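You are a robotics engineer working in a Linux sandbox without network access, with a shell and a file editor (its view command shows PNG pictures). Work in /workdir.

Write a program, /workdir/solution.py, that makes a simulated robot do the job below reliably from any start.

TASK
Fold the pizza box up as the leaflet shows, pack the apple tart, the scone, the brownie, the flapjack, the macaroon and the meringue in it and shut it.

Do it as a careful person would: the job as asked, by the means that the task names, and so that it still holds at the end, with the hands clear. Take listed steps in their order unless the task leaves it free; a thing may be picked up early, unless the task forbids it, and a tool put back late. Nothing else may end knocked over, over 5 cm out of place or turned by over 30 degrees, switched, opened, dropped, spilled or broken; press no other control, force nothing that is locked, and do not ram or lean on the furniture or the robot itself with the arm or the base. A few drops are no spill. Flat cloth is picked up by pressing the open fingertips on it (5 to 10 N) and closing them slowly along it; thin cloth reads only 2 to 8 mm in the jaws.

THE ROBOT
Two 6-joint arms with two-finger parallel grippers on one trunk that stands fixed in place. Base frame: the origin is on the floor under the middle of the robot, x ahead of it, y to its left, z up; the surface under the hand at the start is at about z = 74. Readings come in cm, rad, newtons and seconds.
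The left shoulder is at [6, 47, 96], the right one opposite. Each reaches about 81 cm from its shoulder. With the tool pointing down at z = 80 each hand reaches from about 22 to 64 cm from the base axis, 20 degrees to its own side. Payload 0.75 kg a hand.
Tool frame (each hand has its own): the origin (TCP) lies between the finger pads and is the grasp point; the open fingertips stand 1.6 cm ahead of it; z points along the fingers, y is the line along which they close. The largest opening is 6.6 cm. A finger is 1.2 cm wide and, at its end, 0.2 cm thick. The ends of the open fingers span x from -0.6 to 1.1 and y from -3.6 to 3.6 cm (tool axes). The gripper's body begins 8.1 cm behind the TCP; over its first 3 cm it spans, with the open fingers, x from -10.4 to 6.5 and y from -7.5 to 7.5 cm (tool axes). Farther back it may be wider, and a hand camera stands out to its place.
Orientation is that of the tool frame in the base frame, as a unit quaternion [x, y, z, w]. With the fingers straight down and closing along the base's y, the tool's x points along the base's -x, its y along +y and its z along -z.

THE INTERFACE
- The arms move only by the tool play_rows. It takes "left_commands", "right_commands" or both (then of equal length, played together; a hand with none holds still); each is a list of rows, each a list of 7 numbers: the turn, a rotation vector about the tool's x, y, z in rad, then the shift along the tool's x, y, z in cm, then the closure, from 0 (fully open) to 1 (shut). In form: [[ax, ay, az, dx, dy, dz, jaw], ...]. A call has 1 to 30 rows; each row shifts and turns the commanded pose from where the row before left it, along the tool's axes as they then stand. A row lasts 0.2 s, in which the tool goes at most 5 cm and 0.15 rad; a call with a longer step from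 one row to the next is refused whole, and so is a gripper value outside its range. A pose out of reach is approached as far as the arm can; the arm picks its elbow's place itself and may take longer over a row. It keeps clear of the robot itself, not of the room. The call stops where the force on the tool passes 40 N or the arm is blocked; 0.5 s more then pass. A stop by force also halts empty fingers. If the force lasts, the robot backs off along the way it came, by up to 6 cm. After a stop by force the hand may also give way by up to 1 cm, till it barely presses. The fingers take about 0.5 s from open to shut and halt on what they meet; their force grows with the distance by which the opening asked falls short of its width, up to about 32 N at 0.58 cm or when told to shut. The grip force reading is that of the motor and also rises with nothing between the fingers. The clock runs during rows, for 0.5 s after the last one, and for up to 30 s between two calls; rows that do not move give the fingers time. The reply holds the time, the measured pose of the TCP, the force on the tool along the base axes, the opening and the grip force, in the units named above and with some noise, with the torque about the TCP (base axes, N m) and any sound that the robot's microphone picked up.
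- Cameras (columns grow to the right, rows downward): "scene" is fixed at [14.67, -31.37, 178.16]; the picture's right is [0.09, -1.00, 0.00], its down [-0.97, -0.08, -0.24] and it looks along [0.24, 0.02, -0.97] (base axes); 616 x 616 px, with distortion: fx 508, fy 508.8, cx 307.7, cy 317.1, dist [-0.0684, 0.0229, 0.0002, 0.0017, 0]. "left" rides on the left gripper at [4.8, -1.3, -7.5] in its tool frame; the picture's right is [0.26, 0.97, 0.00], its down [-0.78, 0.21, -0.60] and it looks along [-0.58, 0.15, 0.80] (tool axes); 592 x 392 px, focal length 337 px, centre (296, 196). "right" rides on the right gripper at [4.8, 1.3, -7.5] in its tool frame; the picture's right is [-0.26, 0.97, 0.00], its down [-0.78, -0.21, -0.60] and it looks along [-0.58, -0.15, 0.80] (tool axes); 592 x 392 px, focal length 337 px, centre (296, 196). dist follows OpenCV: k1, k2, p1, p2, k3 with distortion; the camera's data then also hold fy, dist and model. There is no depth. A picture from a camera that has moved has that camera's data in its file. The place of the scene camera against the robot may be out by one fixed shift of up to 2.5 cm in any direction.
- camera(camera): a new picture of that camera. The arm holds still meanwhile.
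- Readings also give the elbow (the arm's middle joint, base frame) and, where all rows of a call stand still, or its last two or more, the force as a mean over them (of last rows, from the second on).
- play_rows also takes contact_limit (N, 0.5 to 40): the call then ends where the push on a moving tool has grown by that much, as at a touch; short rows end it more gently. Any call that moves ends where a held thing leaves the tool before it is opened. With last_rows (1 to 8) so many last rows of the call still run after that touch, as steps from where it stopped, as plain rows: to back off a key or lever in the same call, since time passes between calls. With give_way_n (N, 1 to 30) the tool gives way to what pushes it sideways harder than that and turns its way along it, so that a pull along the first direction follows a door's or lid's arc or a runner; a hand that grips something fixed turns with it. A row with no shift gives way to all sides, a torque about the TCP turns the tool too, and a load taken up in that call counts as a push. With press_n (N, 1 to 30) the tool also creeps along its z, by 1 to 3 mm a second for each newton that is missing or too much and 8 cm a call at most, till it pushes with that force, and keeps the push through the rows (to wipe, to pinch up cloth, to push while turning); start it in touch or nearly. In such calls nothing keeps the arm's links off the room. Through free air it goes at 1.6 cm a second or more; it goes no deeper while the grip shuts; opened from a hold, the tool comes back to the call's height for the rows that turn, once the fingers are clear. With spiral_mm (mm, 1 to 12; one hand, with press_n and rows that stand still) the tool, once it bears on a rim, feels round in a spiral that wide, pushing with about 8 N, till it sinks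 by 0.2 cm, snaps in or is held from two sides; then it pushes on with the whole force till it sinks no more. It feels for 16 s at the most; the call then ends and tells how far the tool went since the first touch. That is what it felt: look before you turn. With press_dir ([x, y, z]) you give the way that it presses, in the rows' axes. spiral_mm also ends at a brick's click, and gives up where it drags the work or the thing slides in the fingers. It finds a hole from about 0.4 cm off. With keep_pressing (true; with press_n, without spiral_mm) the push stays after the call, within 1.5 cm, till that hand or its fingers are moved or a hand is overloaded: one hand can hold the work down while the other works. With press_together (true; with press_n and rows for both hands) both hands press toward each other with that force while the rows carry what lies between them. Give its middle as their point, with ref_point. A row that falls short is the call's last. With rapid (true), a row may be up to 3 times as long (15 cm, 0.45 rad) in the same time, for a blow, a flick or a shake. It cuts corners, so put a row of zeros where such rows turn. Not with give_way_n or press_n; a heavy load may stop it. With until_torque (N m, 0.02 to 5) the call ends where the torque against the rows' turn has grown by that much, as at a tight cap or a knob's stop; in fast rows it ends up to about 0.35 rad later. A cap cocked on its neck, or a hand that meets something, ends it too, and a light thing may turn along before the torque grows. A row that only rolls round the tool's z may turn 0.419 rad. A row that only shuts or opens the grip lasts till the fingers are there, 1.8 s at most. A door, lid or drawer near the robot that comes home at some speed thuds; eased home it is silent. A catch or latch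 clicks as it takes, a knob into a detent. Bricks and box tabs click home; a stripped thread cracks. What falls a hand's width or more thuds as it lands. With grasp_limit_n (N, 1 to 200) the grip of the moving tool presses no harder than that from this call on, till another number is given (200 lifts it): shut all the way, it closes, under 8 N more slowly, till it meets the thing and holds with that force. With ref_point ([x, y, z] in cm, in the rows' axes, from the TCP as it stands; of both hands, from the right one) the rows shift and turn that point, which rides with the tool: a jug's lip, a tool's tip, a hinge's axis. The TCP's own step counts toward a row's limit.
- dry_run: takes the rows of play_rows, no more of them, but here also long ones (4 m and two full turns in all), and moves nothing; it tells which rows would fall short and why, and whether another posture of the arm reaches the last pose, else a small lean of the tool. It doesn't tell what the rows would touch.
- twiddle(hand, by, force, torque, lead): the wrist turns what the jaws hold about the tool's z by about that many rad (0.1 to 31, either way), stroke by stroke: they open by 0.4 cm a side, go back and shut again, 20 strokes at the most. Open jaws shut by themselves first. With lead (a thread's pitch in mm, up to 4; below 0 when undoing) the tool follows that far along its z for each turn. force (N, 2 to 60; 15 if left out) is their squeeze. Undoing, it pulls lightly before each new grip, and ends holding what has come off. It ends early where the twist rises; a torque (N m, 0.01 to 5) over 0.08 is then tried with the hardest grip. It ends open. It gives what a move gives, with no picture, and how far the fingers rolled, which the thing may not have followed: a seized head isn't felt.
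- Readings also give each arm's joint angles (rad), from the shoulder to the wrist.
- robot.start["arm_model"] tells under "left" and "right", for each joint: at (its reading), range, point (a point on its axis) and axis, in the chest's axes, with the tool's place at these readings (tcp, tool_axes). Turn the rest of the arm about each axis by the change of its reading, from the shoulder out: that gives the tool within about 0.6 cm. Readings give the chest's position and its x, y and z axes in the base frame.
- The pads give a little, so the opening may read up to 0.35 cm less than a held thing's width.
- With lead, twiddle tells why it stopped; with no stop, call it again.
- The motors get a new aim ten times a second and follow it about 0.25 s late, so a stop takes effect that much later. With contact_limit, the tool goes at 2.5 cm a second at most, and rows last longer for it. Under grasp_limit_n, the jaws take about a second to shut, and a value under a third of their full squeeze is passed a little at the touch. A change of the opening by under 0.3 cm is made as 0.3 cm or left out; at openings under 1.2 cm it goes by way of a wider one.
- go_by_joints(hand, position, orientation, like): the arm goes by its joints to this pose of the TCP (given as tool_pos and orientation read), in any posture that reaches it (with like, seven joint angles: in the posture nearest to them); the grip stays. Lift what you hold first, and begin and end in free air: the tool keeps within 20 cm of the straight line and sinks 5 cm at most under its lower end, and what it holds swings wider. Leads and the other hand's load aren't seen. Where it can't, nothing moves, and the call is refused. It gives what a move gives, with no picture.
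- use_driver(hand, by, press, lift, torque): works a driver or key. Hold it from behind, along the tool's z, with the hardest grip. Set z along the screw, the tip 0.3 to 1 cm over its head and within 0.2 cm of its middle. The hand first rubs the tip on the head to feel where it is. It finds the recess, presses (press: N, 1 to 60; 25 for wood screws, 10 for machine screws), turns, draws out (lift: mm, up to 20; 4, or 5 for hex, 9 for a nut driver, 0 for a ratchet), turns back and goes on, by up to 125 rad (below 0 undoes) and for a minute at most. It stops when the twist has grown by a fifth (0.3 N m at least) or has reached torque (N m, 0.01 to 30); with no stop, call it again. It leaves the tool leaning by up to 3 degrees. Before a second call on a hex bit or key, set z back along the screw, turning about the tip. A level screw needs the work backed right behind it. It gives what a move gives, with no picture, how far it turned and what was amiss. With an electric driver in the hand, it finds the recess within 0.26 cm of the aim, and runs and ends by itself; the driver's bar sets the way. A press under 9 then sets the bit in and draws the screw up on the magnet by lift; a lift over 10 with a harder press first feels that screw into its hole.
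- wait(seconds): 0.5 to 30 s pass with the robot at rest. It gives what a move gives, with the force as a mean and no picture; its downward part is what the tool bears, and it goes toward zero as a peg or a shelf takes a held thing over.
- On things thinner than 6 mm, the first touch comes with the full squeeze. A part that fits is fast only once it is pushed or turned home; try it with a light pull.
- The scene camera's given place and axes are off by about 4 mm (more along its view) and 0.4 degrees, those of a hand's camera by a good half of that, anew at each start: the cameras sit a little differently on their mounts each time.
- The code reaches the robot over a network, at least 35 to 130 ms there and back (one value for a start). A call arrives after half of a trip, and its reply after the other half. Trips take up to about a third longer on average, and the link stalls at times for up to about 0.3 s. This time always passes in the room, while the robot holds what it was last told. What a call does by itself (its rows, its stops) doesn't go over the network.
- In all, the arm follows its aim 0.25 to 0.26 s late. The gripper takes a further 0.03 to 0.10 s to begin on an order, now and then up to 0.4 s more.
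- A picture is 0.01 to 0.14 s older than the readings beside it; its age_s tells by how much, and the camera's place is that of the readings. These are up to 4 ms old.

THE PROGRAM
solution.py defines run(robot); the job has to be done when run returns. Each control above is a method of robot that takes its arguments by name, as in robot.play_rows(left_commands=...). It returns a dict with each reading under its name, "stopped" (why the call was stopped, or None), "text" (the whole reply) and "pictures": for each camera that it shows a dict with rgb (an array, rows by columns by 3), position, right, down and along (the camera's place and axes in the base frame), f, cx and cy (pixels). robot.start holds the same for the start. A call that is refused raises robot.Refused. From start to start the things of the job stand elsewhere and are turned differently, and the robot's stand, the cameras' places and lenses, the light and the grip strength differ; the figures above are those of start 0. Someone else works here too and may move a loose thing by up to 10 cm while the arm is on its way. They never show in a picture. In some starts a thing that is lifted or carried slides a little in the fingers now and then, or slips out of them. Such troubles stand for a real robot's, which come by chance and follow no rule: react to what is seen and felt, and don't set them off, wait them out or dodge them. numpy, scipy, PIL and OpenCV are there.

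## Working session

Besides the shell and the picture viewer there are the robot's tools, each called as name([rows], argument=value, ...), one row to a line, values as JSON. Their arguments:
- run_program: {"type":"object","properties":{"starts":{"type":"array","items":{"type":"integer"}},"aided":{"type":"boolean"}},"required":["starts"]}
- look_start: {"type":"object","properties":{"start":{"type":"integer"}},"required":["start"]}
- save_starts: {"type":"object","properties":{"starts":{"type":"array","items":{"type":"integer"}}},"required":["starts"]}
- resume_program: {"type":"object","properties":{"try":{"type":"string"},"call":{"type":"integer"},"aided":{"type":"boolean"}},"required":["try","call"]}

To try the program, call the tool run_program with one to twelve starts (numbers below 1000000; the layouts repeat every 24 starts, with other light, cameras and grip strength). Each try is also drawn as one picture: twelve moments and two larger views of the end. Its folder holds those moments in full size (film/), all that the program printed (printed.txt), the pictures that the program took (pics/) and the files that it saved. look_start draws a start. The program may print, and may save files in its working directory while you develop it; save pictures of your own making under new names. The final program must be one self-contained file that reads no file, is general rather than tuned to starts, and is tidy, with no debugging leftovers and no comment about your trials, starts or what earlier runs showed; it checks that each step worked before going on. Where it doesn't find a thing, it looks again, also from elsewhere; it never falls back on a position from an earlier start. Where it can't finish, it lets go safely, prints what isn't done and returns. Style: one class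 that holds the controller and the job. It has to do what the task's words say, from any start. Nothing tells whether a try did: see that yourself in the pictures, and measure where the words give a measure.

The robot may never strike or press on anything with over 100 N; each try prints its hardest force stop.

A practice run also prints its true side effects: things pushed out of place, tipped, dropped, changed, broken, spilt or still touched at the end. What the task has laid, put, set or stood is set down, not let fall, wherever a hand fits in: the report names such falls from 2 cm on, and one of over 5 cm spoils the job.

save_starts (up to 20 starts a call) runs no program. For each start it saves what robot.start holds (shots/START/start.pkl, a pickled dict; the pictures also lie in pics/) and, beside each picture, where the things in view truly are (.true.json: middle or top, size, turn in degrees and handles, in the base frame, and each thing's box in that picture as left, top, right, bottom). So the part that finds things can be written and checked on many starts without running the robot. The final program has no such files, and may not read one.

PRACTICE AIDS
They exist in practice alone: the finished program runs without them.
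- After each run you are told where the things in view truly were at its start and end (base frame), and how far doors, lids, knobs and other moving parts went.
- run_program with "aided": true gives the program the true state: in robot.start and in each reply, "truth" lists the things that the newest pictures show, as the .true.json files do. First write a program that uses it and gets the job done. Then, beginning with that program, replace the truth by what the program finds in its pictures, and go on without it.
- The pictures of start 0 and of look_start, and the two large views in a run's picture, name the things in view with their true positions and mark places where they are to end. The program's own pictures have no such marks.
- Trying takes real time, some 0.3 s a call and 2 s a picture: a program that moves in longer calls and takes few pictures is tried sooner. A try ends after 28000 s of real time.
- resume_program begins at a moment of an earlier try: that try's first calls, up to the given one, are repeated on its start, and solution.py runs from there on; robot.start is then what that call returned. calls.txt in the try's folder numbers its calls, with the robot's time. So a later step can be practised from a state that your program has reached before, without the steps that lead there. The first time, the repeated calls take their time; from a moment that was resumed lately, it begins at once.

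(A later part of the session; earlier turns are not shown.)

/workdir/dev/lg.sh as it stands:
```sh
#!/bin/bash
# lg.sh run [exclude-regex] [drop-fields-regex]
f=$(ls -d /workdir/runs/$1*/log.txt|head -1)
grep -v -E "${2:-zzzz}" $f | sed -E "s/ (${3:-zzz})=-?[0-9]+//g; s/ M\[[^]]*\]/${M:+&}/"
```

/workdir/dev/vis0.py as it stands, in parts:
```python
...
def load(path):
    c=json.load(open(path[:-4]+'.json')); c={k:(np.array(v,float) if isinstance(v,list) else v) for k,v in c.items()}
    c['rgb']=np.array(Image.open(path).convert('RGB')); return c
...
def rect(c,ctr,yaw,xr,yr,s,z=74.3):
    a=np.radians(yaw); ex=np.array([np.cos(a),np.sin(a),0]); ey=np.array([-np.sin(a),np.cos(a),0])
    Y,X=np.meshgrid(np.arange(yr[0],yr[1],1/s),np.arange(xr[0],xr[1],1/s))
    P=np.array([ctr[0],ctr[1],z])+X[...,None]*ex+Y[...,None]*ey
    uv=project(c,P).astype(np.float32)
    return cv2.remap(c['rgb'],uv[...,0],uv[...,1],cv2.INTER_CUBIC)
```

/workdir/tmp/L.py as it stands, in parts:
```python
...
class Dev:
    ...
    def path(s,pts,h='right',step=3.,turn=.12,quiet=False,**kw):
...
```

View /workdir/tmp/a.png

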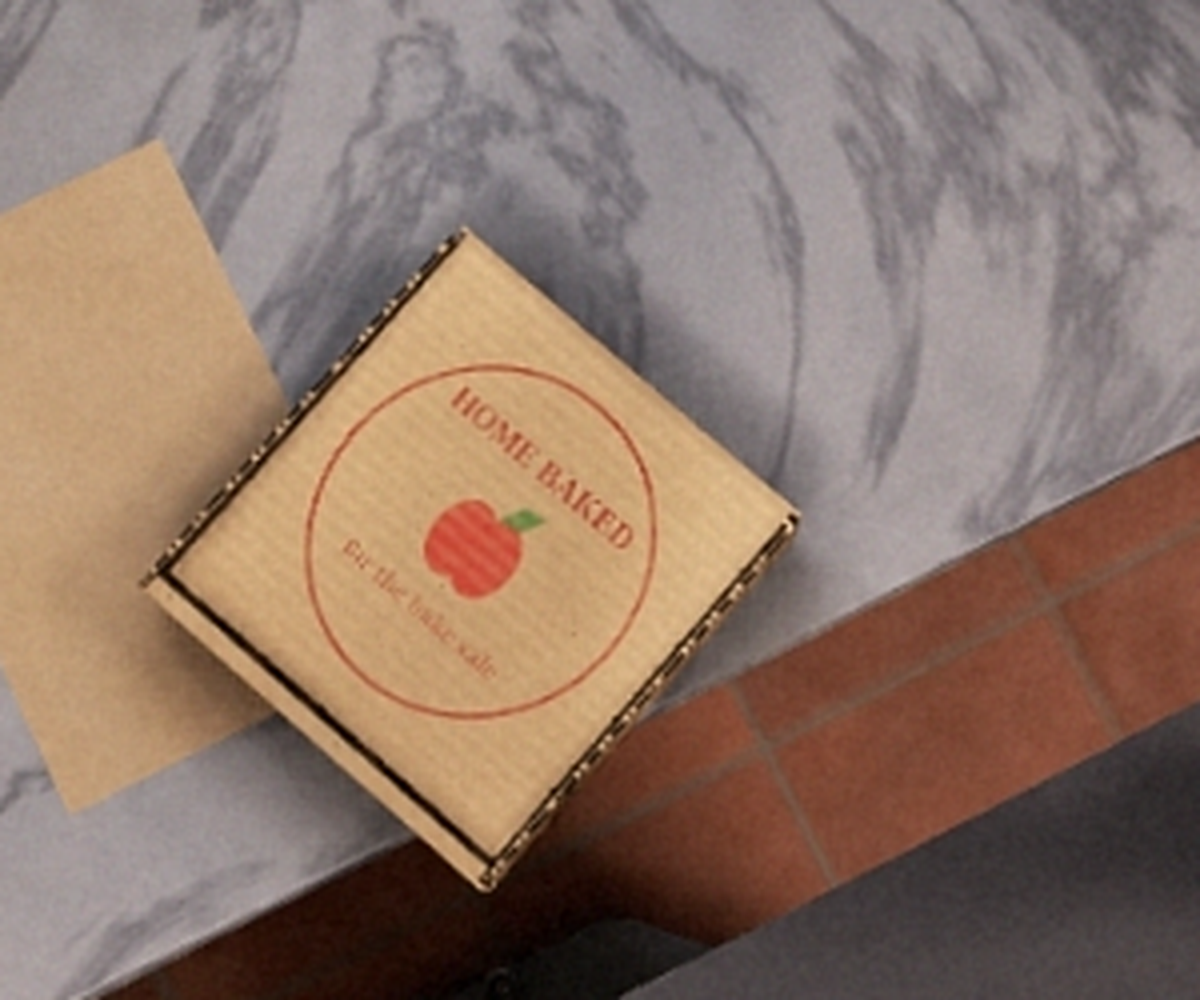

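```bash
cd /workdir; cat dev/vis0.py dev/mont.py; ls runs/*/pics/*right*.png | wc -l; ls runs/*/pics/*right*.png | tr '\n' ' ' | sed 's/runs\///g; s/_start/s/g; s/\/pics\//:/g; s/_right.png//g'; cat start0/pics/000_right.json
```

```text
import numpy as np, cv2, json
from PIL import Image
def load(path):
    c=json.load(open(path[:-4]+'.json')); c={k:(np.array(v,float) if isinstance(v,list) else v) for k,v in c.items()}
    c['rgb']=np.array(Image.open(path).convert('RGB')); return c
def project(c,P):
    d=np.asarray(P,float)-c['position']
    z=d@c['along']; x=d@c['right']/z; y=d@c['down']/z
    if 'dist' in c:
        k1,k2,p1,p2,k3=c['dist']; r=x*x+y*y; g=1+r*(k1+r*(k2+r*k3))
        x,y=x*g+2*p1*x*y+p2*(r+2*x*x),y*g+p1*(r+2*y*y)+2*p2*x*y
    return np.stack([c['f']*x+c['cx'],c.get('fy',c['f'])*y+c['cy']],-1)
def rect(c,ctr,yaw,xr,yr,s,z=74.3):
    a=np.radians(yaw); ex=np.array([np.cos(a),np.sin(a),0]); ey=np.array([-np.sin(a),np.cos(a),0])
    Y,X=np.meshgrid(np.arange(yr[0],yr[1],1/s),np.arange(xr[0],xr[1],1/s))
    P=np.array([ctr[0],ctr[1],z])+X[...,None]*ex+Y[...,None]*ey
    uv=project(c,P).astype(np.float32)
    return cv2.remap(c['rgb'],uv[...,0],uv[...,1],cv2.INTER_CUBIC)
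import sys
from PIL import Image, ImageDraw
out=sys.argv[1]; cols=int(sys.argv[2]); sc=float(sys.argv[3]); fs=sys.argv[4:]
ims=[Image.open(f).convert('RGB') for f in fs]
ims=[i.resize((int(i.width*sc),int(i.height*sc)),Image.LANCZOS) for i in ims]
w=max(i.width for i in ims);h=max(i.height for i in ims)
M=Image.new('RGB',(w*cols,h*((len(ims)+cols-1)//cols)))
for k,i in enumerate(ims):
    ImageDraw.Draw(i).text((3,3),fs[k].split('/')[-1],fill=(255,0,0))
    M.paste(i,((k%cols)*w,(k//cols)*h))
M.save(out)
163
003s4:000 003s4:007 003s4:010 003s4:012 003s4:015 003s4:026 004s5:000 004s5:003 004s5:006 004s5:009 004s5:011 004s5:014 004s5:016 004s5:018 004s5:020 004s5:023 004s5:025 004s5:027 004s5:029 004s5:032 004s5:035 004s5:037 005s9:000 005s9:003 005s9:006 005s9:009 005s9:011 005s9:014 005s9:016 005s9:018 005s9:020 005s9:023 005s9:025 005s9:027 005s9:029 005s9:032 005s9:035 005s9:037 006s9:000 006s9:005 006s9:007 006s9:009 006s9:012 006s9:014 006s9:016 006s9:018 006s9:021 006s9:023 006s9:026 006s9:028 007s9:000 007s9:005 007s9:007 007s9:009 007s9:011 007s9:013 007s9:016 007s9:018 007s9:020 007s9:022 007s9:025 007s9:028 007s9:030 008s9:000 008s9:007 008s9:009 008s9:011 008s9:014 008s9:016 008s9:018 008s9:020 008s9:023 009s9:000 009s9:005 009s9:016 009s9:021 009s9:032 009s9:037 009s9:056 010s9:000 010s9:005 010s9:019 011s9:000 011s9:005 011s9:016 011s9:019 012s9:000 012s9:005 012s9:022 012s9:034 012s9:042 012s9:045 013s9:061 013s9:067 014s9:066 014s9:072 014s9:075 015s16:000 015s4:000 015s9:000 016s0:000 016s0:003 017s0:000 017s0:003 018s4:000 019s9:000 020s9:101 021s9:000 022s9:000 023s16:000 023s4:000 023s9:000 024s16:000 025s16:000 026s16:000 027s16:000 028s16:000 029s16:000 030s9:000 031s9:000 032s9:000 034s9:328 035s9:387 036s9:355 037s9:443 038s9:462 038s9:465 039s9:469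 039s9:472 040s9:466 040s9:470 041s9:468 041s9:472 042s9:474 042s9:477 044s9:485 045s9:483 047s9:484 047s9:488 048s9:488 048s9:500 048s9:503 049s9:305 050s9:328 051s9:342 052s9:334 053s9:346 053s9:352 054s9:356 054s9:362 055s9:413 056s9:444 057s9:461 058s9:454 059s9:469 060s9:487 060s9:490 061s9:498 062s9:494 062s9:507 067s9:928 068s9:932 069s9:926 {"position": [31.47, -37.11, 106.08], "right": [0.2544, 0.9671, -0.0052], "down": [0.7844, -0.2032, 0.586], "along": [0.5657, -0.1531, -0.8103], "f": 337.1, "cx": 296.0, "cy": 196.0, "age_s": 0.087}
```

```bash
cd /workdir; python3 dev/mont.py tmp/m.png 3 0.8 runs/003_start4/pics/007_right.png runs/003_start4/pics/012_right.png runs/034_start9/pics/328_right.png runs/055_start9/pics/413_right.png runs/062_start9/pics/507_right.png runs/067_start9/pics/928_right.png shots/1/pics/000_right.png shots/7/pics/000_right.png shots/13/pics/000_right.png; python3 dev/mont.py tmp/m1.png 4 0.6 shots/{0,1,2,3,5,7,13,20}/pics/000_scene.png
```

```text
(no output)
```

View /workdir/tmp/m.png

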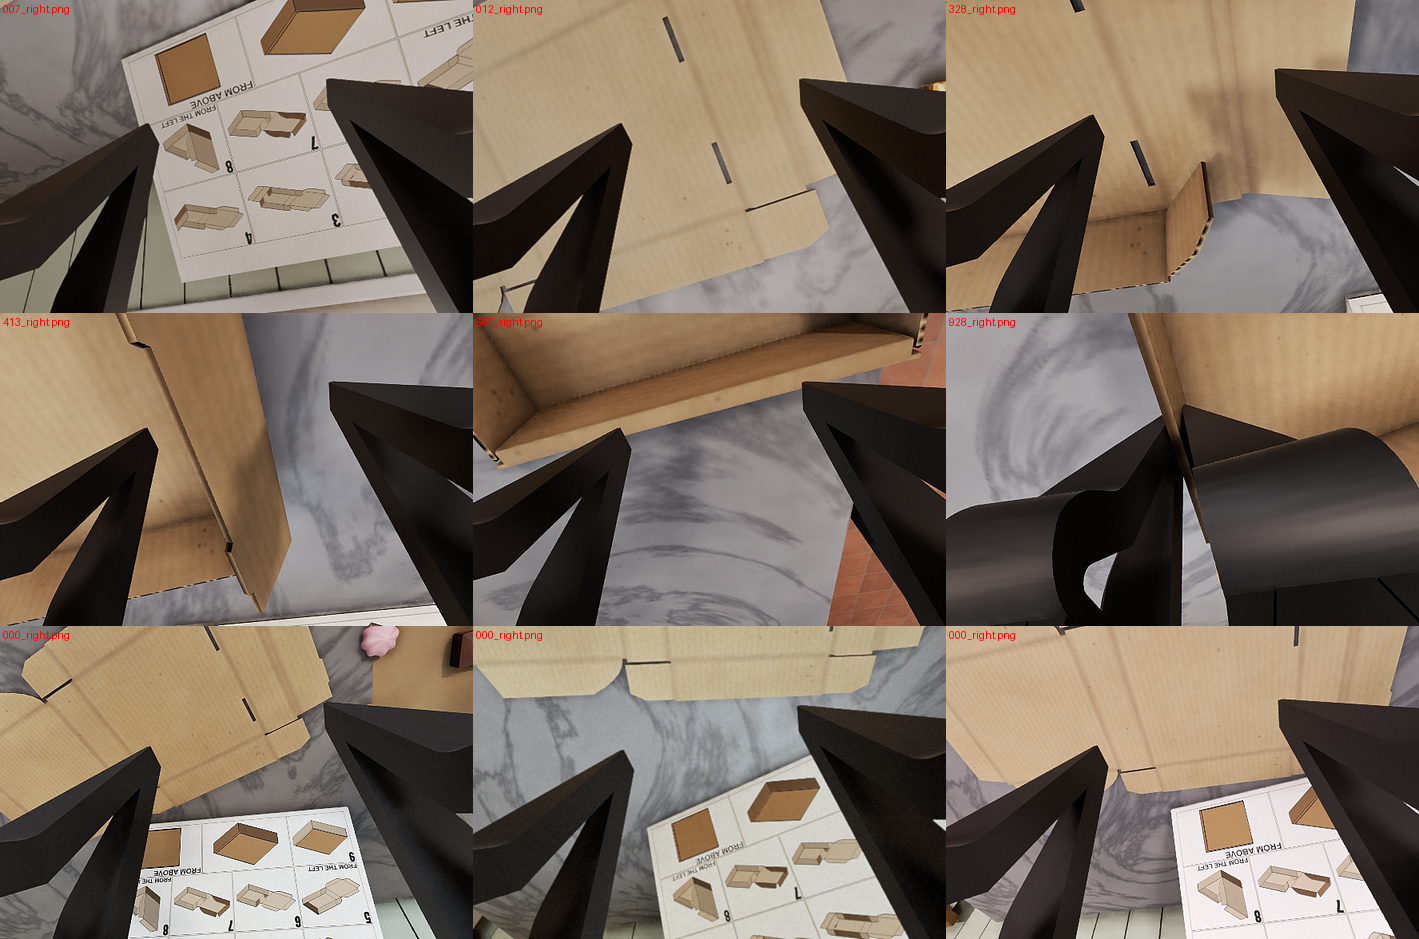

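View /workdir/tmp/m1.png

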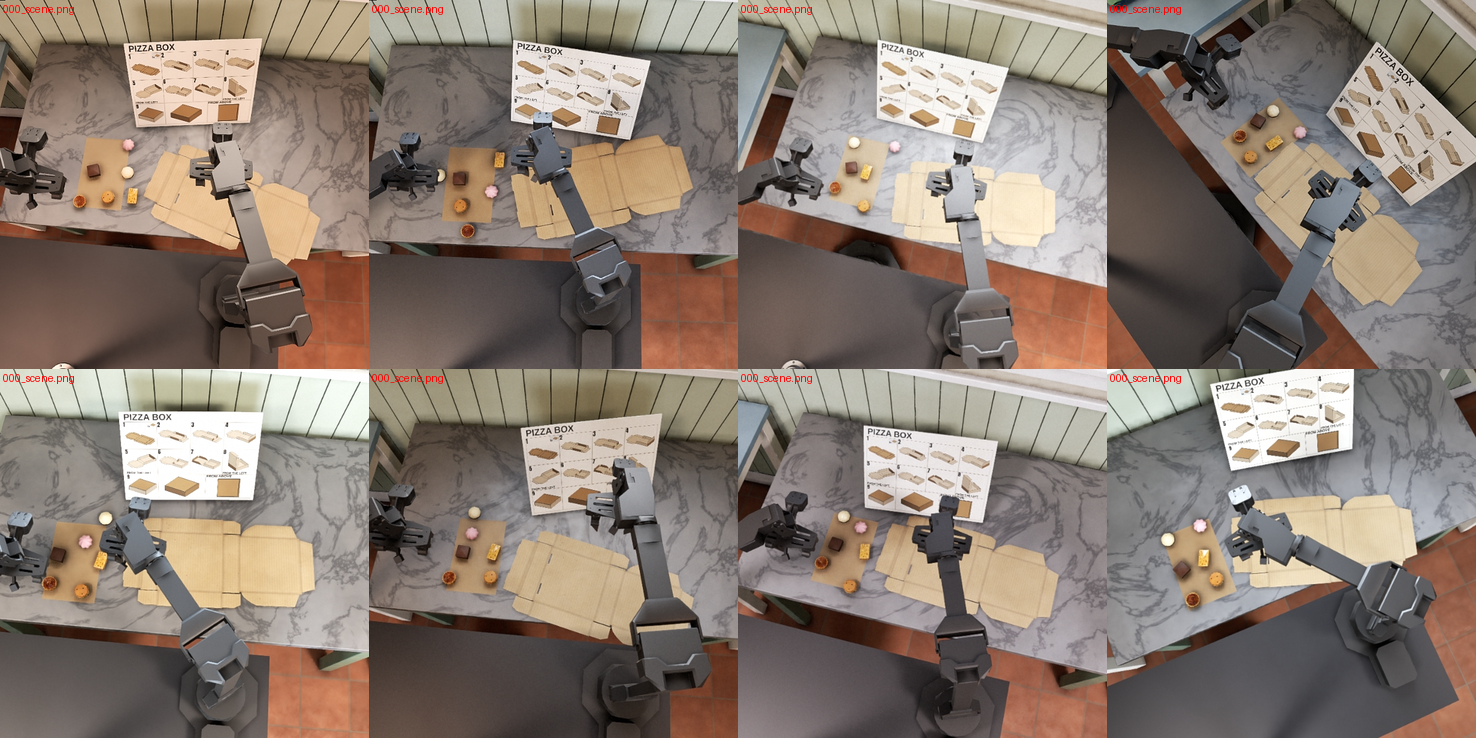

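```bash
cd /workdir; for r in 052 054 055 058 059 060 062; do echo "=== $r"; dev/lg.sh $r "zzz" "Rs|Ls|Rbe|Lbe" | sed -E 's/\[-?[0-9.]+ +(-?[0-9.]+ +-?[0-9.]+) *\]/[\1]/g' | cut -c1-150; done | grep -v -E "touch|slid|level" | awk 'NR<=150'
```

```text
=== 052
inset 1.7683161481798626 lean 55.0 heel 0.0
267 down roll -0 b -0.56: op 6.55/0 F[5 17] [1.8 0.2][-4.7 0.2] box 42.5,-46.3,181.5 Rfe=73 Iw=41 Lfe=74
268 a roll -1 b -0.74: op 4.20/0 F[4 19] [1.8 0.2][-2.4 0.1] box 42.5,-46.3,181.4 Rfe=73 Wt=5 Iw=59 Lfe=74
269 b roll -4 b -0.52: op 2.80/2 F[4 19] [1.8 0.2][-1. 0.] box 42.5,-46.3,181.4 Rfe=73 Wt=8 Iw=71 Lfe=74
270 c roll -4 b -0.71: op 2.77/1 F[9 25] [1.8 0.2][-0.9 0.] box 42.5,-46.3,181.4 Rfe=73 Wt=8 Iw=71 Lfe=74
272 pinch 14 roll -4 b -0.69: op 2.72/12 F[9 27] [1.8 0.2][-0.9 -0.] box 42.5,-46.3,181.4 Rfe=73 Wt=8 Iw=73 Lfe=74
273 pinch 15 roll -2 b -0.99: op 2.66/14 F[9 33] [1.9 0.2][-0.8 0.1] box 42.5,-46.3,181.4 Rfe=73 Wt=13 Iw=73 Lfe=74
274 pinch 15 roll -0 b -1.21: op 2.63/14 F[9 30] [1.9 0.2][-0.8 0.2] box 42.5,-46.3,181.4 Rfe=73 Wt=16 Iw=73 Lfe=74
275 pinch 15 roll 1 b -1.16: op 2.63/14 F[9 27] [1.9 0.2][-0.8 0.3] box 42.5,-46.3,181.4 Rfe=73 Wt=18 Iw=73 Lfe=74
276 pinch 15 roll 4 b -1.09: op 2.63/13 F[10 27] [1.9 0.3][-0.7 0.4] box 42.5,-46.3,181.4 Rfe=73 Wt=21 Iw=73 Lfe=74
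277 pinch 15 roll 6 b -1.00: op 2.60/13 F[9 31] [1.9 0.3][-0.7 0.5] box 42.5,-46.3,181.4 Rfe=73 Wt=23 Iw=73 Lfe=74
278 pinch 15 roll 7 b -0.91: op 2.60/12 F[9 26] [1.9 0.3][-0.6 0.6] box 42.5,-46.3,181.4 Rfe=73 Wt=25 Iw=72 Lfe=74
279 pinch 15 roll 10 b -0.64: op 2.55/14 F[10 31] [2. 0.3][-0.5 0.8] box 42.5,-46.3,181.4 Rfe=73 Wt=30 Iw=70 Lfe=74
280 pinch 15 roll 11 b -0.82: op 2.52/14 F[8 29] [2. 0.3][-0.5 0.8] box 42.5,-46.3,181.4 Rfe=73 Wt=37 Iw=66 Lfe=74
281 pinch 16 roll 13 b -0.61: op 2.44/14 F[9 29] [2. 0.3][-0.3 0.9] box 42.5,-46.3,181.4 Rfe=73 Wt=46 Iw=62 Lfe=74
282 pinch 16 roll 15 b -0.48: op 2.35/15 F[9 24] [2. 0.4][-0.2 1.] box 42.5,-46.3,181.4 Rfe=73 Wt=53 Iw=61 Lfe=74
283 pinch 16 roll 17 b -0.34: op 2.24/15 F[9 26] [2.1 0.4][-0.1 1.] box 42.5,-46.3,181.4 Rfe=73 Wt=62 Iw=61 Lfe=74
=== 054
285 open roll 8 b -0.39: op 3.19/0 F[8 19] [2. 0.3][-1.2 0.8] box 42.4,-46.5,181.4 Rfe=73 Wt=36 Iw=48 Lfe=74
286 back roll -3 b -0.45: op 3.28/0 F[4 23] [1.9 0.2][-1.4 0.1] box 42.4,-46.5,181.4 Rfe=73 Wt=31 Iw=41 Lfe=74
287 close roll -3 b -0.56: op 2.80/0 F[8 26] [1.9 0.2][-0.9 0.1] box 42.4,-46.5,181.6 Rfe=73 Wt=33 Iw=44 Lfe=74
289 pinch 16 roll -3 b -0.26: op 2.44/16 F[8 29] [1.8 0.2][-0.6 0.] box 42.4,-46.5,181.6 Rfe=73 Wt=42 Iw=47 Lfe=74
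290 pinch 18 roll -1 b -0.75: op 2.35/16 F[10 33] [1.9 0.2][-0.5 0.1] box 42.4,-46.5,181.6 Rfe=73 Wt=52 Iw=47 Lfe=74
291 pinch 20 roll 1 b -0.81: op 2.24/18 F[10 31] [1.9 0.2][-0.4 0.3] box 42.4,-46.5,181.6 Rfe=73 Wt=65 Iw=44 Lfe=74
292 pinch 20 roll 3 b -0.76: op 2.13/18 F[9 30] [1.9 0.3][-0.2 0.4] box 42.4,-46.5,181.6 Rfe=73 Wt=77 Iw=42 Lfe=74
293 pinch 20 roll 4 b -0.88: op 2.02/17 F[10 27] [1.9 0.3][-0.1 0.4] box 42.4,-46.5,181.6 Rfe=73 Wt=87 Iw=33 Lfe=74
294 pinch 20 roll 7 b -1.03: op 1.99/18 F[10 28] [1.9 0.3][-0. 0.5] box 42.4,-46.5,181.6 Rfe=73 Wt=91 Iw=32 Lfe=74
295 pinch 20 roll 7 b -0.87: op 1.99/16 F[12 28] [1.9 0.3][-0.1 0.5] box 42.4,-46.5,181.6 Rfe=73 Wt=91 Iw=32 Lfe=74
301 clamp roll -3 b -2.67: op 0.34/32 F[0 18] [-0. 0.3][-0.4 0.2] box 42.5,-47.1,181.7 Rfe=72 Wt=66 Iw=27 Lfe=74
304 roll roll 7 b -6.19: op 0.34/32 F[-2 12] [0.1 0.3][-0.3 0.4] box 42.5,-47.0,181.7 Rfe=72 Iw=28 Lfe=74
305 roll roll 17 b -7.95: op 0.36/32 F[-1 8] [0.2 0.4][-0.1 0.5] box 42.5,-47.0,181.7 Rfe=72 Iw=35 Lfe=74
306 roll roll 26 b -5.38: op 0.39/32 F[-1 11] [0.3 0.4][-0. 0.6] box 42.5,-47.0,181.7 Rfe=72 Iw=43 Lfe=74
307 roll roll 36 b -8.94: op 0.39/32 F[0 7] [0.4 0.5][0.1 0.7] box 42.5,-47.0,181.7 Rfe=75 Iw=46 Lfe=75
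308 roll roll 46 b 1.39: op 0.42/32 F[-1 9] [0.5 0.4][0.3 0.7] box 42.5,-47.0,181.7 Rfe=81 Iw=45 Lfe=81
=== 055
298 off: op 4.00/0 F[0 -3] [2.6 6.5][-1.4 6.4] box 42.5,-47.0,181.4 Rfe=72 Wt=50 Iw=39 Lfe=74
-- 0
314 pinch b -0.37: op 5.46/16 F[10 28] [0.3 0.2][-5.1 0.1] box 42.5,-47.0,181.3 Rfe=72 Wt=85 Iw=39 Lfe=74
315 rolled -0: op 5.43/18 F[10 31] [0.3 0.2][-5.1 0.1] box 42.5,-47.0,181.3 Rfe=72 Wt=86 Iw=39 Lfe=74
316 rolled 1: op 5.43/18 F[12 28] [0.4 0.2][-5.1 0.4] box 42.5,-47.0,181.3 Rfe=72 Wt=86 Iw=39 Fw=3 Lfe=74
317 rolled 3: op 5.43/18 F[12 27] [0.4 0.2][-5.1 0.5] box 42.5,-47.0,181.3 Rfe=72 Wt=86 Iw=39 Fw=5 Lfe=74
318 rolled 5: op 5.40/18 F[11 31] [0.4 0.3][-5. 0.7] box 42.5,-47.0,181.3 Rfe=73 Wt=86 Iw=39 Fw=7 Lfe=74
319 rolled 7: op 5.40/17 F[11 28] [0.4 0.3][-5. 1.] box 42.5,-47.0,181.3 Rfe=74 Wt=86 Iw=38 Fw=10 Lfe=74
320 rolled 10: op 5.38/17 F[12 25] [0.4 0.3][-4.9 1.3] box 42.5,-47.0,181.3 Rfe=75 Wt=86 Iw=37 Fw=13 Lfe=75
321 rolled 13: op 5.35/15 F[10 33] [0.4 0.3][-4.8 1.6] box 42.5,-47.0,181.3 Rfe=77 Wt=86 Iw=36 Fw=17 Lfe=77
322 rolled 17: op 5.35/15 F[10 26] [0.5 0.4][-4.6 1.9] box 42.5,-47.0,181.3 Rfe=79 Wt=86 Iw=35 Fw=20 Lfe=79
323 rolled 22: op 4.93/9 F[10 24] [0.1 0.4][-4.4 2.2] box 42.6,-47.5,181.4 Rfe=78 Wt=84 Iw=34 Fw=24 Lfe=78
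324 rolled 27: op 4.93/10 F[9 23] [0.2 0.4][-4.2 2.7] box 42.6,-47.5,181.7 Rfe=82 Wt=84 Iw=33 Fw=29 Lfe=82
325 rolled 33: op 4.87/8 F[8 21] [0.2 0.5][-3.9 3.1] box 42.6,-47.6,182.3 Rfe=87 Wt=84 Iw=32 Fw=35 Lfe=87
326 rolled 39: op 4.87/8 F[8 22] [0.2 0.5][-3.5 3.6] box 42.6,-47.6,182.2 Rfe=92 Wt=84 Iw=30 Fw=41 Lfe=92
327 rolled 45: op 4.90/8 F[8 21] [0.3 0.5][-3.1 3.9] box 42.6,-47.6,182.2 Rfe=97 Wt=83 Iw=29 Fw=47 Lfe=97
328 rolled 48: op 4.87/8 F[8 19] [0.4 0.5][-2.9 4.1] box 42.6,-47.6,182.2 Rfe=99 Wt=82 Iw=28 Fw=50 Lfe=99
331 off: op 6.61/0 F[0 -3] [0.3 4.5][-6.2 5.2] box 42.6,-47.7,182.3 Rfe=73 Wt=51 Iw=41 Fw=22 Lfe=74
-- 22.2
347 pinch b 0.19: op 6.24/8 F[11 25] [0.8 0.2][-5.5 0.1] box 42.6,-47.7,182.3 Rfe=73 Wt=51 Iw=41 Fw=22 Lfe=74
348 rolled 3: op 5.43/0 F[10 28] [0.8 0.3][-4.6 0.6] box 42.6,-47.7,182.2 Rfe=73 Wt=51 Iw=41 Fw=27 Lfe=74
349 rolled 9: op 4.79/0 F[7 23] [0.9 0.3][-3.8 1.1] box 42.6,-47.7,182.2 Rfe=74 Wt=53 Iw=41 Fw=43 Lfe=75
350 rolled 15: op 3.95/0 F[6 19] [0.9 0.4][-2.9 1.4] box 42.6,-47.8,182.2 Rfe=80 Wt=52 Iw=41 Fw=61 Lfe=80
351 rolled 21: op 3.05/0 F[6 17] [1. 0.4][-1.8 1.5] box 42.6,-47.8,182.2 Rfe=92 Wt=44 Iw=38 Fw=79 Lfe=90
352 rolled 27: op 2.16/3 F[5 15] [1.1 0.4][-0.9 1.4] box 42.6,-47.8,182.5 Rfe=110 Wt=30 Iw=30 Fw=94 Lfe=112
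355 off: op 6.61/0 F[-1 -2] [0.8 6.1][-5.8 6.8] box 42.5,-48.0,182.5 Rfe=74 Wt=42 Iw=32 Fw=46 Lfe=74
-- 46.1
=== 058
374 above: op 6.58/0 F[0 0] [-2.3 7.8][-8.4 5.6] box 42.6,-48.4,182.9 Wt=47 Iw=38 Fw=41
375 lead (41.1, 46.9, 126.5): op 6.58/0 F[0 2] [-1.8 7.2][-7.9 5.] box 42.6,-48.4,182.9 Wt=47 Iw=38 Fw=41
376 lead (50, 54, 148): op 6.58/0 F[3 -1] [-0.3 6.7][-6.5 4.5] box 42.6,-48.4,182.9 Wt=54 Iw=42 Fw=47
377 lead (62, 56, 166): op 6.16/0 F[4 -1] [0.9 6.3][-4.9 4.2] box 42.7,-48.7,182.6 Wt=58 Iw=45 Fw=54
378 lead (72, 56, 178): op 5.57/0 F[3 1] [1.9 6.][-3.3 4.1] box 42.7,-48.7,182.6 Wt=58 Iw=46 Fw=63
379 lead (82, 56, 186): op 4.98/0 F[2 1] [2.9 5.6][-1.8 3.9] box 42.7,-48.8,182.8 Wt=57 Iw=47 Fw=72
380 lead (90, 55, 191): op 4.42/2 F[4 3] [2.9 5.4][-1.3 3.9] box 42.8,-49.2,182.8 Wt=57 Iw=47 Fw=76
381 over: op 4.42/2 F[4 2] [3. 5.3][-1.1 3.8] box 42.8,-49.6,182.9 Wt=57 Iw=47 Fw=78
383 z 5.3: op 4.37/0 F[2 -1] [2.7 5.4][-1.4 3.9] box 42.8,-50.1,183.2 Wt=58 Iw=48 Fw=74
384 z 5.6: op 4.37/0 F[1 -2] [2.1 5.6][-2. 4.1] box 42.8,-50.7,183.3 Wt=58 Iw=48 Fw=68
385 z 5.9: op 4.37/0 F[1 -2] [1.6 5.9][-2.6 4.4] box 42.8,-51.4,183.5 Wt=58 Iw=47 Fw=63
386 z 5.4: op 4.42/3 F[-1 12] [1.8 5.7][-2.4 4.2] box 42.8,-51.4,183.5 Wt=55 Iw=52 Fw=65
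387 z 4.9: op 4.42/2 F[-1 8] [2. 5.][-2.2 3.5] box 42.8,-51.4,183.5 Wt=60 Iw=56 Fw=66
388 z 5.3: op 4.37/0 F[0 -2] [1.9 5.2][-2.2 3.7] box 42.8,-51.4,183.5 Wt=60 Iw=55 Fw=64
389 z 5.7: op 4.37/1 F[1 -2] [1.7 5.6][-2.4 4.1] box 42.7,-51.5,183.8 Wt=60 Iw=50 Fw=63
390 z 5.2: op 4.37/0 F[0 6] [1.7 5.6][-2.4 4.] box 42.7,-51.5,183.9 Wt=60 Iw=50 Fw=63
391 z 4.7: op 4.42/2 F[-2 8] [1.9 4.9][-2.2 3.4] box 42.8,-51.5,183.6 Wt=62 Iw=56 Fw=65
392 z 4.3: op 4.45/3 F[-1 17] [2. 4.8][-2.2 3.2] box 42.8,-51.5,183.6 Wt=59 Iw=60 Fw=66
=== 059
394 push: op 4.40/2 F[6 18] [2.1 4.8][-2. 3.2] box 42.8,-51.5,183.6 Wt=56 Iw=63 Fw=67
395 push: op 4.37/0 F[2 6] [3. 4.4][-1.1 2.9] box 42.7,-51.6,183.8 Wt=60 Iw=59 Fw=75
396 push: op 4.42/1 F[4 9] [3.2 4.2][-0.9 2.6] box 42.6,-51.8,184.1 Wt=61 Iw=59 Fw=76
397 push: op 4.45/2 F[5 9] [3.3 4.1][-0.8 2.5] box 42.6,-52.1,184.1 Wt=59 Iw=61 Fw=77
398 push: op 4.45/3 F[5 12] [3.4 4.][-0.7 2.4] box 42.6,-52.8,183.8 Wt=57 Iw=64 Fw=78
399 push: op 4.45/3 F[7 13] [3.5 3.9][-0.6 2.3] box 42.6,-52.8,183.8 Wt=55 Iw=66 Fw=80
400 push: op 4.48/3 F[5 10] [3.6 3.8][-0.6 2.2] box 42.5,-53.8,183.5 Wt=55 Iw=66 Fw=80
401 push: op 4.45/3 F[5 11] [3.6 3.7][-0.6 2.1] box 42.5,-53.8,183.5 Wt=55 Iw=66 Fw=81
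402 push: op 4.48/4 F[7 13] [3.7 3.6][-0.5 2.] box 42.5,-53.8,183.5 Wt=55 Iw=68 Fw=82
403 push: op 4.48/4 F[5 12] [3.7 3.5][-0.4 1.9] box 42.4,-54.6,183.3 Wt=54 Iw=69 Fw=83
404 push: op 4.48/4 F[4 12] [3.7 3.4][-0.5 1.8] box 42.5,-55.3,183.2 Wt=54 Iw=70 Fw=84
405 push: op 4.48/4 F[7 14] [3.8 3.3][-0.4 1.6] box 42.5,-55.3,183.2 Wt=54 Iw=71 Fw=84
=== 060
408 lean: op 4.00/5 F[3 7] [3.5 2.8][-0.3 1.6] box 42.3,-56.1,182.8 Rfe=97 Wt=47 Iw=86 Fw=87
  [409] STOP row 5: the held thing left the tool; the commanded pose is now the mea
410 lean: op 3.36/2 F[0 1] [3. 2.][-0.3 1.2] box 42.0,-56.6,183.0 Rfe=89 Wt=65 Iw=80 Fw=88
  [411] STOP row 5: the held thing left the tool; the commanded pose is now the mea
412 lean: op 2.74/2 F[0 1] [2.5 1.5][-0.2 1.] box 41.8,-56.9,183.6 Rfe=89 Wt=70 Iw=85 Fw=88
  [413] STOP row 4: the held thing left the tool; the commanded pose is now the mea
414 lean: op 2.07/2 F[0 1] [1.8 1.1][-0.2 0.9] box 41.6,-57.2,184.1 Rfe=90 Wt=75 Iw=90 Fw=89
416 close 3.2: op 2.63/2 F[0 -2] [2.6 2.5][-0.1 2.5] box 41.9,-57.4,183.9 z74.8 t3 Rfe=89 Wt=74 Iw=82 Fw=88
417 close 2.6: op 2.10/2 F[0 -1] [2. 2.5][-0.1 2.5] box 41.9,-57.3,184.0 z74.8 t3 Rfe=90 Wt=77 Iw=87 Fw=88
418 close 2.0: op 1.68/6 F[-1 1] [1.6 2.1][-0.1 2.1] box 41.9,-57.3,184.2 z74.5 t2 Rfe=90 Wt=77 Iw=92 Fw=89
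419 close 1.4: op 1.46/17 F[-1 2] [1.4 1.8][-0. 1.8] box 41.9,-57.2,183.9 z74.4 t1 Rfe=90 Wt=74 Iw=98 Fw=89
420 close 0.9: op 1.23/16 F[0 1] [1.2 1.6][-0. 1.6] box 41.9,-57.1,184.2 z74.3 t1 Rfe=90 Wt=71 Iw=104 Fw=89
421 pinch: op 0.81/32 F[0 0] [0.8 1.6][-0. 1.6] box 41.9,-57.0,184.6 z74.4 t0 Rfe=90 Wt=72 Iw=108 Fw=90
422 pinched: op 0.81/32 F[0 1] [0.8 1.6][-0. 1.6] box 41.9,-57.0,184.5 z74.4 t0 Rfe=90 Wt=72 Iw=108 Fw=90
424 open: op 2.55/1 F[0 2] [2.4 1.6][-0.2 1.6] box 41.8,-56.4,184.5 Rfe=89 Wt=68 Iw=89 Fw=88
425 open: op 4.51/0 F[0 1] [2.2 1.5][-2.3 1.6] box 41.8,-57.4,184.5 Rfe=84 Wt=39 Iw=65 Fw=60
=== 062
423 ease: op 0.90/6 F[-1 7] [0.8 1.4][-0.1 1.4] box 41.7,-57.1,184.8 Wt=73 Iw=107 Fw=90
424 ease: op 0.90/6 F[0 7] [0.8 1.4][-0.1 1.3] box 41.7,-57.1,184.8 Wt=74 Iw=106 Fw=90
425 open: op 3.00/0 F[0 -1] [1.9 1.][-1.1 1.] box 41.7,-57.0,184.6 Wt=74 Iw=105 Fw=90
426 up: op 3.00/0 F[0 -2] [1.9 7.4][-1.1 7.4] box 41.7,-57.0,184.6 Wt=74 Iw=105 Fw=90
432 above: op 6.61/0 F[-1 -2] [0.4 6.4][0.4 6.5] box 41.7,-57.0,184.6 Wt=74 Iw=105 Fw=90
  [434] !! heard: click, click
434 press 10: op 6.58/0 F[0 12] [0.2 5.4][0.2 5.4] box 41.7,-57.0,184.6 Wt=81 Iw=98 Fw=90
435 press 18: op 6.58/0 F[-1 16] [0.2 5.4][0.2 5.4] box 41.7,-57.0,184.8 Wt=81 Iw=98 Fw=90
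436 press 26: op 6.61/0 F[0 21] [0.2 5.4][0.2 5.4] box 41.7,-57.0,184.8 Wt=84 Iw=95 Fw=90
437 press 33: op 6.61/0 F[0 22] [0.3 5.4][0.3 5.3] box 41.7,-57.0,184.6 Wt=86 Iw=93 Fw=90
438 press 33: op 6.61/0 F[0 29] [0.3 5.3][0.3 5.3] box 41.7,-57.0,184.6 Wt=90 Iw=89 Fw=90
439 off: op 6.61/0 F[0 -3] [0.3 7.3][0.2 7.7] box 41.0,-57.1,185.4 Wt=91 Iw=89 Fw=89
440 seated: op 6.61/0 F[0 -3] [0.3 7.3][0.2 7.7] box 41.0,-57.1,185.4 Wt=91 Iw=89 Fw=89
```

```bash
cd /workdir; python3 - <<'EOF'
import json
t=json.load(open('shots/0/pics/000_scene.true.json'))
for k in t:
    if k!='things': print(k,t[k])
for x in t['things'][:30]: print({k:v for k,v in x.items() if k not in('box',)})
EOF
```

```text
time_s 0.0
{'name': 'pizza box', 'centre': [38.3, -37.9, 74.1], 'size': [19.3, 20.3, 0.3], 'yaw': 162.0, 'tilt': 0, 'foot_top_z': [74.0, 74.3]}
{'name': 'apple tart', 'centre': [32.2, 6.3, 74.9], 'size': [4.6, 4.6, 1.8], 'yaw': -103.0, 'tilt': 0, 'foot_top_z': [74.0, 75.8]}
{'name': 'pizza box inside', 'top': [38.3, -38.0, 74.3], 'size': [16.6, 16.6], 'yaw': 162.0}
{'name': 'scone', 'centre': [34.4, -3.4, 75.2], 'size': [4.3, 4.3, 2.5], 'yaw': -33.0, 'tilt': 0, 'foot_top_z': [74.0, 76.5]}
{'name': 'brownie', 'centre': [43.6, 3.1, 75.0], 'size': [4.0, 4.0, 2.1], 'yaw': -72.0, 'tilt': 0, 'foot_top_z': [74.0, 76.1]}
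{'name': 'flapjack', 'centre': [35.6, -11.9, 74.9], 'size': [5.2, 3.0, 1.9], 'yaw': 0.0, 'tilt': 0, 'foot_top_z': [74.0, 75.9]}
{'name': 'macaroon', 'centre': [44.0, -8.9, 75.2], 'size': [4.2, 4.2, 2.5], 'yaw': -82.0, 'tilt': 0, 'foot_top_z': [74.0, 76.5]}
{'name': 'meringue', 'centre': [54.5, -7.8, 75.2], 'size': [4.2, 4.2, 2.5], 'yaw': -95.0, 'tilt': 0, 'foot_top_z': [74.0, 76.5]}
{'name': 'pizza box right side', 'centre': [26.8, -34.0, 74.1], 'moves': 'turns', 'axis': [0.31, 0.95, 0.0], 'pivot': [29.1, -34.8, 74.1], 'now': 0.0, 'shut_open': [90.0, 0.0]}
{'name': 'pizza box back wall', 'centre': [34.3, -49.9, 74.1], 'moves': 'turns', 'axis': [-0.95, 0.31, 0.0], 'pivot': [35.1, -47.5, 74.1], 'now': -0.0, 'shut_open': [90.0, 0.0]}
{'name': 'pizza box left side', 'centre': [49.9, -41.7, 74.1], 'moves': 'turns', 'axis': [-0.31, -0.95, 0.0], 'pivot': [47.5, -40.9, 74.1], 'now': 0.0, 'shut_open': [90.0, 0.0]}
{'name': 'pizza box front wall', 'centre': [42.3, -25.8, 74.1], 'moves': 'turns', 'axis': [0.95, -0.31, 0.0], 'pivot': [41.5, -28.2, 74.1], 'now': -0.0, 'shut_open': [90.0, 0.0]}
{'name': 'pizza box right back ear', 'centre': [22.8, -46.0, 74.1], 'handles': [[22.5, -48.2, 74.1]], 'moves': 'turns', 'axis': [-0.95, 0.31, 0.0], 'pivot': [23.6, -43.4, 74.1], 'now': 0.0, 'shut_open': [90.0, 0.0]}
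{'name': 'pizza box wall top', 'centre': [43.2, -23.1, 74.1], 'moves': 'turns', 'axis': [0.95, -0.31, 0.0], 'pivot': [43.1, -23.5, 74.1], 'now': -0.0, 'shut_open': [90.0, 0.0]}
{'name': 'pizza box right front ear', 'centre': [30.8, -22.0, 74.1], 'handles': [[31.9, -19.9, 74.1]], 'moves': 'turns', 'axis': [0.95, -0.31, 0.0], 'pivot': [29.8, -24.7, 74.1], 'now': -0.0, 'shut_open': [90.0, 0.0]}
{'name': 'pizza box left back ear', 'centre': [45.9, -53.7, 74.1], 'handles': [[44.2, -55.4, 74.1]], 'moves': 'turns', 'axis': [-0.95, 0.31, 0.0], 'pivot': [46.8, -51.0, 74.1], 'now': 0.0, 'shut_open': [90.0, 0.0]}
```

```bash
cd /workdir; cat > tmp/t.py <<'EOF'
import sys; sys.path.insert(0,'dev')
from vis0 import *
S=20; ims=[]; masks=[]
for n in range(24):
    c=load(f'shots/{n}/pics/000_scene.png'); T={t['name']:t for t in json.load(open(f'shots/{n}/pics/000_scene.true.json'))['things']}
    b=T['pizza box']; r=rect(c,b['centre'],b['yaw'],(-18,18),(-24,42),S).astype(np.float32)
    ims.append(r)
def tan(r):
    t=(r[...,0]-r[...,2])/(r.sum(-1)+30); lo,hi=np.percentile(t,[8,80]); return np.clip((t-lo)/(hi-lo),0,1).astype(np.float32)
ts=[tan(r) for r in ims]
def small(t): return cv2.GaussianBlur(cv2.resize(t,None,fx=.25,fy=.25,interpolation=cv2.INTER_AREA),(0,0),1.0)
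ref=np.percentile(ts,70,axis=0).astype(np.float32)
Ws=[np.eye(2,3,dtype=np.float32) for _ in ts]
for it in range(3):
    out=[]
    for k,t in enumerate(ts):
        r=ims[k]; g=r.mean(-1); 
        st,sr=small(t),small(ref)
        bad=cv2.dilate((cv2.erode((ref>.5).astype(np.uint8),np.ones((50,50)))&(t<.4)).astype(np.uint8),np.ones((90,90)))
        m=cv2.resize(1-bad,st.shape[::-1],interpolation=cv2.INTER_NEAREST)
        try: _,Ws[k]=cv2.findTransformECC(sr,st,Ws[k].copy(),cv2.MOTION_AFFINE,(3,60,1e-5),m,5)
        except cv2.error: print('fail',k)
        W=Ws[k].copy(); W[:,2]*=4
        a=cv2.warpAffine(t,W,t.shape[::-1],flags=cv2.WARP_INVERSE_MAP|cv2.INTER_LINEAR); bm=cv2.warpAffine(bad,W,t.shape[::-1],flags=cv2.WARP_INVERSE_MAP)
        col=cv2.warpAffine(r/np.median(r[t>.8],axis=0)*np.float32([220,190,140]),W,t.shape[::-1],flags=cv2.WARP_INVERSE_MAP|cv2.INTER_LINEAR)
        a[bm>0]=np.nan; col[bm>0]=np.nan; out.append((a[::2,::2] if 0 else a,col.astype(np.float16)))
    ref=np.nan_to_num(np.nanmedian([o[0] for o in out],axis=0),nan=1).astype(np.float32)
print(np.round(np.mean(Ws,0),3))
col=np.stack([np.nan_to_num(np.nanmedian([o[1][...,ch].astype(np.float32) for o in out],axis=0)) for ch in range(3)],-1)
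np.save('tmp/ref.npy',ref); im=np.clip(col,0,255).astype(np.uint8).copy()
for x in range(-15,16,5): cv2.line(im,(0,(x+18)*S),(im.shape[1],(x+18)*S),(0,0,255),1)
for y in range(-20,41,5): cv2.line(im,((y+24)*S,0),((y+24)*S,im.shape[0]),(0,0,255),1)
Image.fromarray(im).save('tmp/a.png')
cs,_=cv2.findContours((ref>.5).astype(np.uint8),cv2.RETR_LIST,cv2.CHAIN_APPROX_NONE)
for c in cs:
    if len(c)>60: print([(round(p[1]/S-18,2),round(p[0]/S-24,2)) for p in cv2.approxPolyDP(c,2.0,True)[:,0].tolist()])
EOF
python3 tmp/t.py 2>&1 | grep -v Warn
```

```text
[[ 9.670e-01 -2.000e-03  3.653e+00]
 [ 3.000e-03  9.450e-01  6.100e+00]]
[(14.9, -23.65), (16.85, -23.75), (17.05, -22.0), (17.3, -21.95), (17.35, -21.0), (17.95, -20.9), (17.95, -19.95), (17.35, -19.85), (17.65, -19.65), (17.65, -19.2), (17.05, -18.85), (16.9, -18.35), (16.7, -18.5), (15.4, -18.7), (15.05, -22.05), (15.1, -22.75), (15.25, -22.8)]
[(-9.25, -21.95), (-8.55, -21.95), (-8.3, -22.1), (-8.05, -22.0), (-7.55, -22.2), (-6.15, -22.35), (-4.2, -22.35), (-3.4, -22.05), (1.85, -22.05), (5.0, -22.3), (7.0, -22.3), (7.55, -22.05), (9.05, -22.05), (9.45, -21.8), (9.65, -21.4), (10.05, -17.25), (10.4, -17.05), (10.65, -17.25), (11.25, -17.35), (11.35, -17.2), (12.2, -17.0), (12.95, -17.15), (13.85, -17.0), (14.45, -16.65), (15.15, -15.5), (15.4, -14.4), (15.4, -11.7), (15.6, -10.3), (15.5, -2.4), (15.6, 0.0), (15.8, 1.1), (15.7, 2.25), (16.1, 2.45), (16.2, 2.7), (16.2, 3.8), (16.6, 4.15), (16.5, 4.35), (16.7, 4.85), (16.6, 6.05), (16.75, 6.15), (16.75, 7.35), (16.6, 7.8), (16.7, 8.05), (16.55, 11.45), (16.8, 11.45), (16.8, 11.8), (16.55, 12.25), (16.55, 13.6), (16.75, 13.7), (16.3, 14.6), (16.15, 15.7), (14.8, 18.25), (14.5, 19.15), (14.65, 19.35), (14.95, 19.25), (14.95, 19.45), (14.65, 19.5), (14.7, 19.65), (14.95, 19.65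), (14.7, 20.75), (14.8, 21.45), (14.65, 21.75), (14.75, 22.25), (14.55, 22.9), (14.6, 31.85), (14.3, 32.45), (13.95, 32.75), (13.35, 32.95), (13.2, 33.2), (12.8, 33.2), (11.4, 33.75), (10.45, 34.4), (9.4, 36.15), (9.65, 36.3), (10.8, 36.25), (10.95, 36.45), (11.8, 36.45), (11.95, 36.6), (11.55, 36.55), (11.55, 36.7), (13.0, 37.2), (13.15, 37.55), (13.4, 37.5), (14.35, 38.35), (15.85, 39.1), (15.9, 39.5), (16.25, 39.9), (16.2, 41.35), (15.9, 41.6), (14.4, 41.95), (12.8, 41.9), (12.9, 41.75), (2.35, 41.8), (2.5, 41.45), (2.35, 41.35), (2.4, 40.9), (2.6, 40.5), (2.45, 40.1), (2.25, 40.1), (2.2, 40.25), (2.1, 39.6), (1.3, 39.5), (1.25, 39.35), (-2.2, 39.15), (-7.9, 39.1), (-8.4, 38.75), (-9.3, 35.3), (-10.5, 33.85), (-13.9, 32.4), (-14.25, 32.05), (-14.4, 30.7), (-14.25, 26.6), (-14.3, 20.3), (-13.25, 18.05), (-11.25, 15.6), (-11.65, 15.25), (-14.15, 15.15), (-14.5, 14.8), (-15.3, 13.2), (-15.3, 9.95), (-15.5, 9.1), (-15.55, 6.7), (-15.35, 1.75), (-15.35, -11.0), (-15.1, -11.5), (-15.05, -12.55), (-15.2, -13.1), (-15.05, -14.0), (-15.15, -14.6), (-15.0, -15.2), (-14.1, -16.85), (-13.6, -17.05), (-10.95, -17.05), (-10.4, -16.9), (-9.9, -17.1), (-9.6, -19.15), (-9.7, -19.55), (-9.55, -21.65)]
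```

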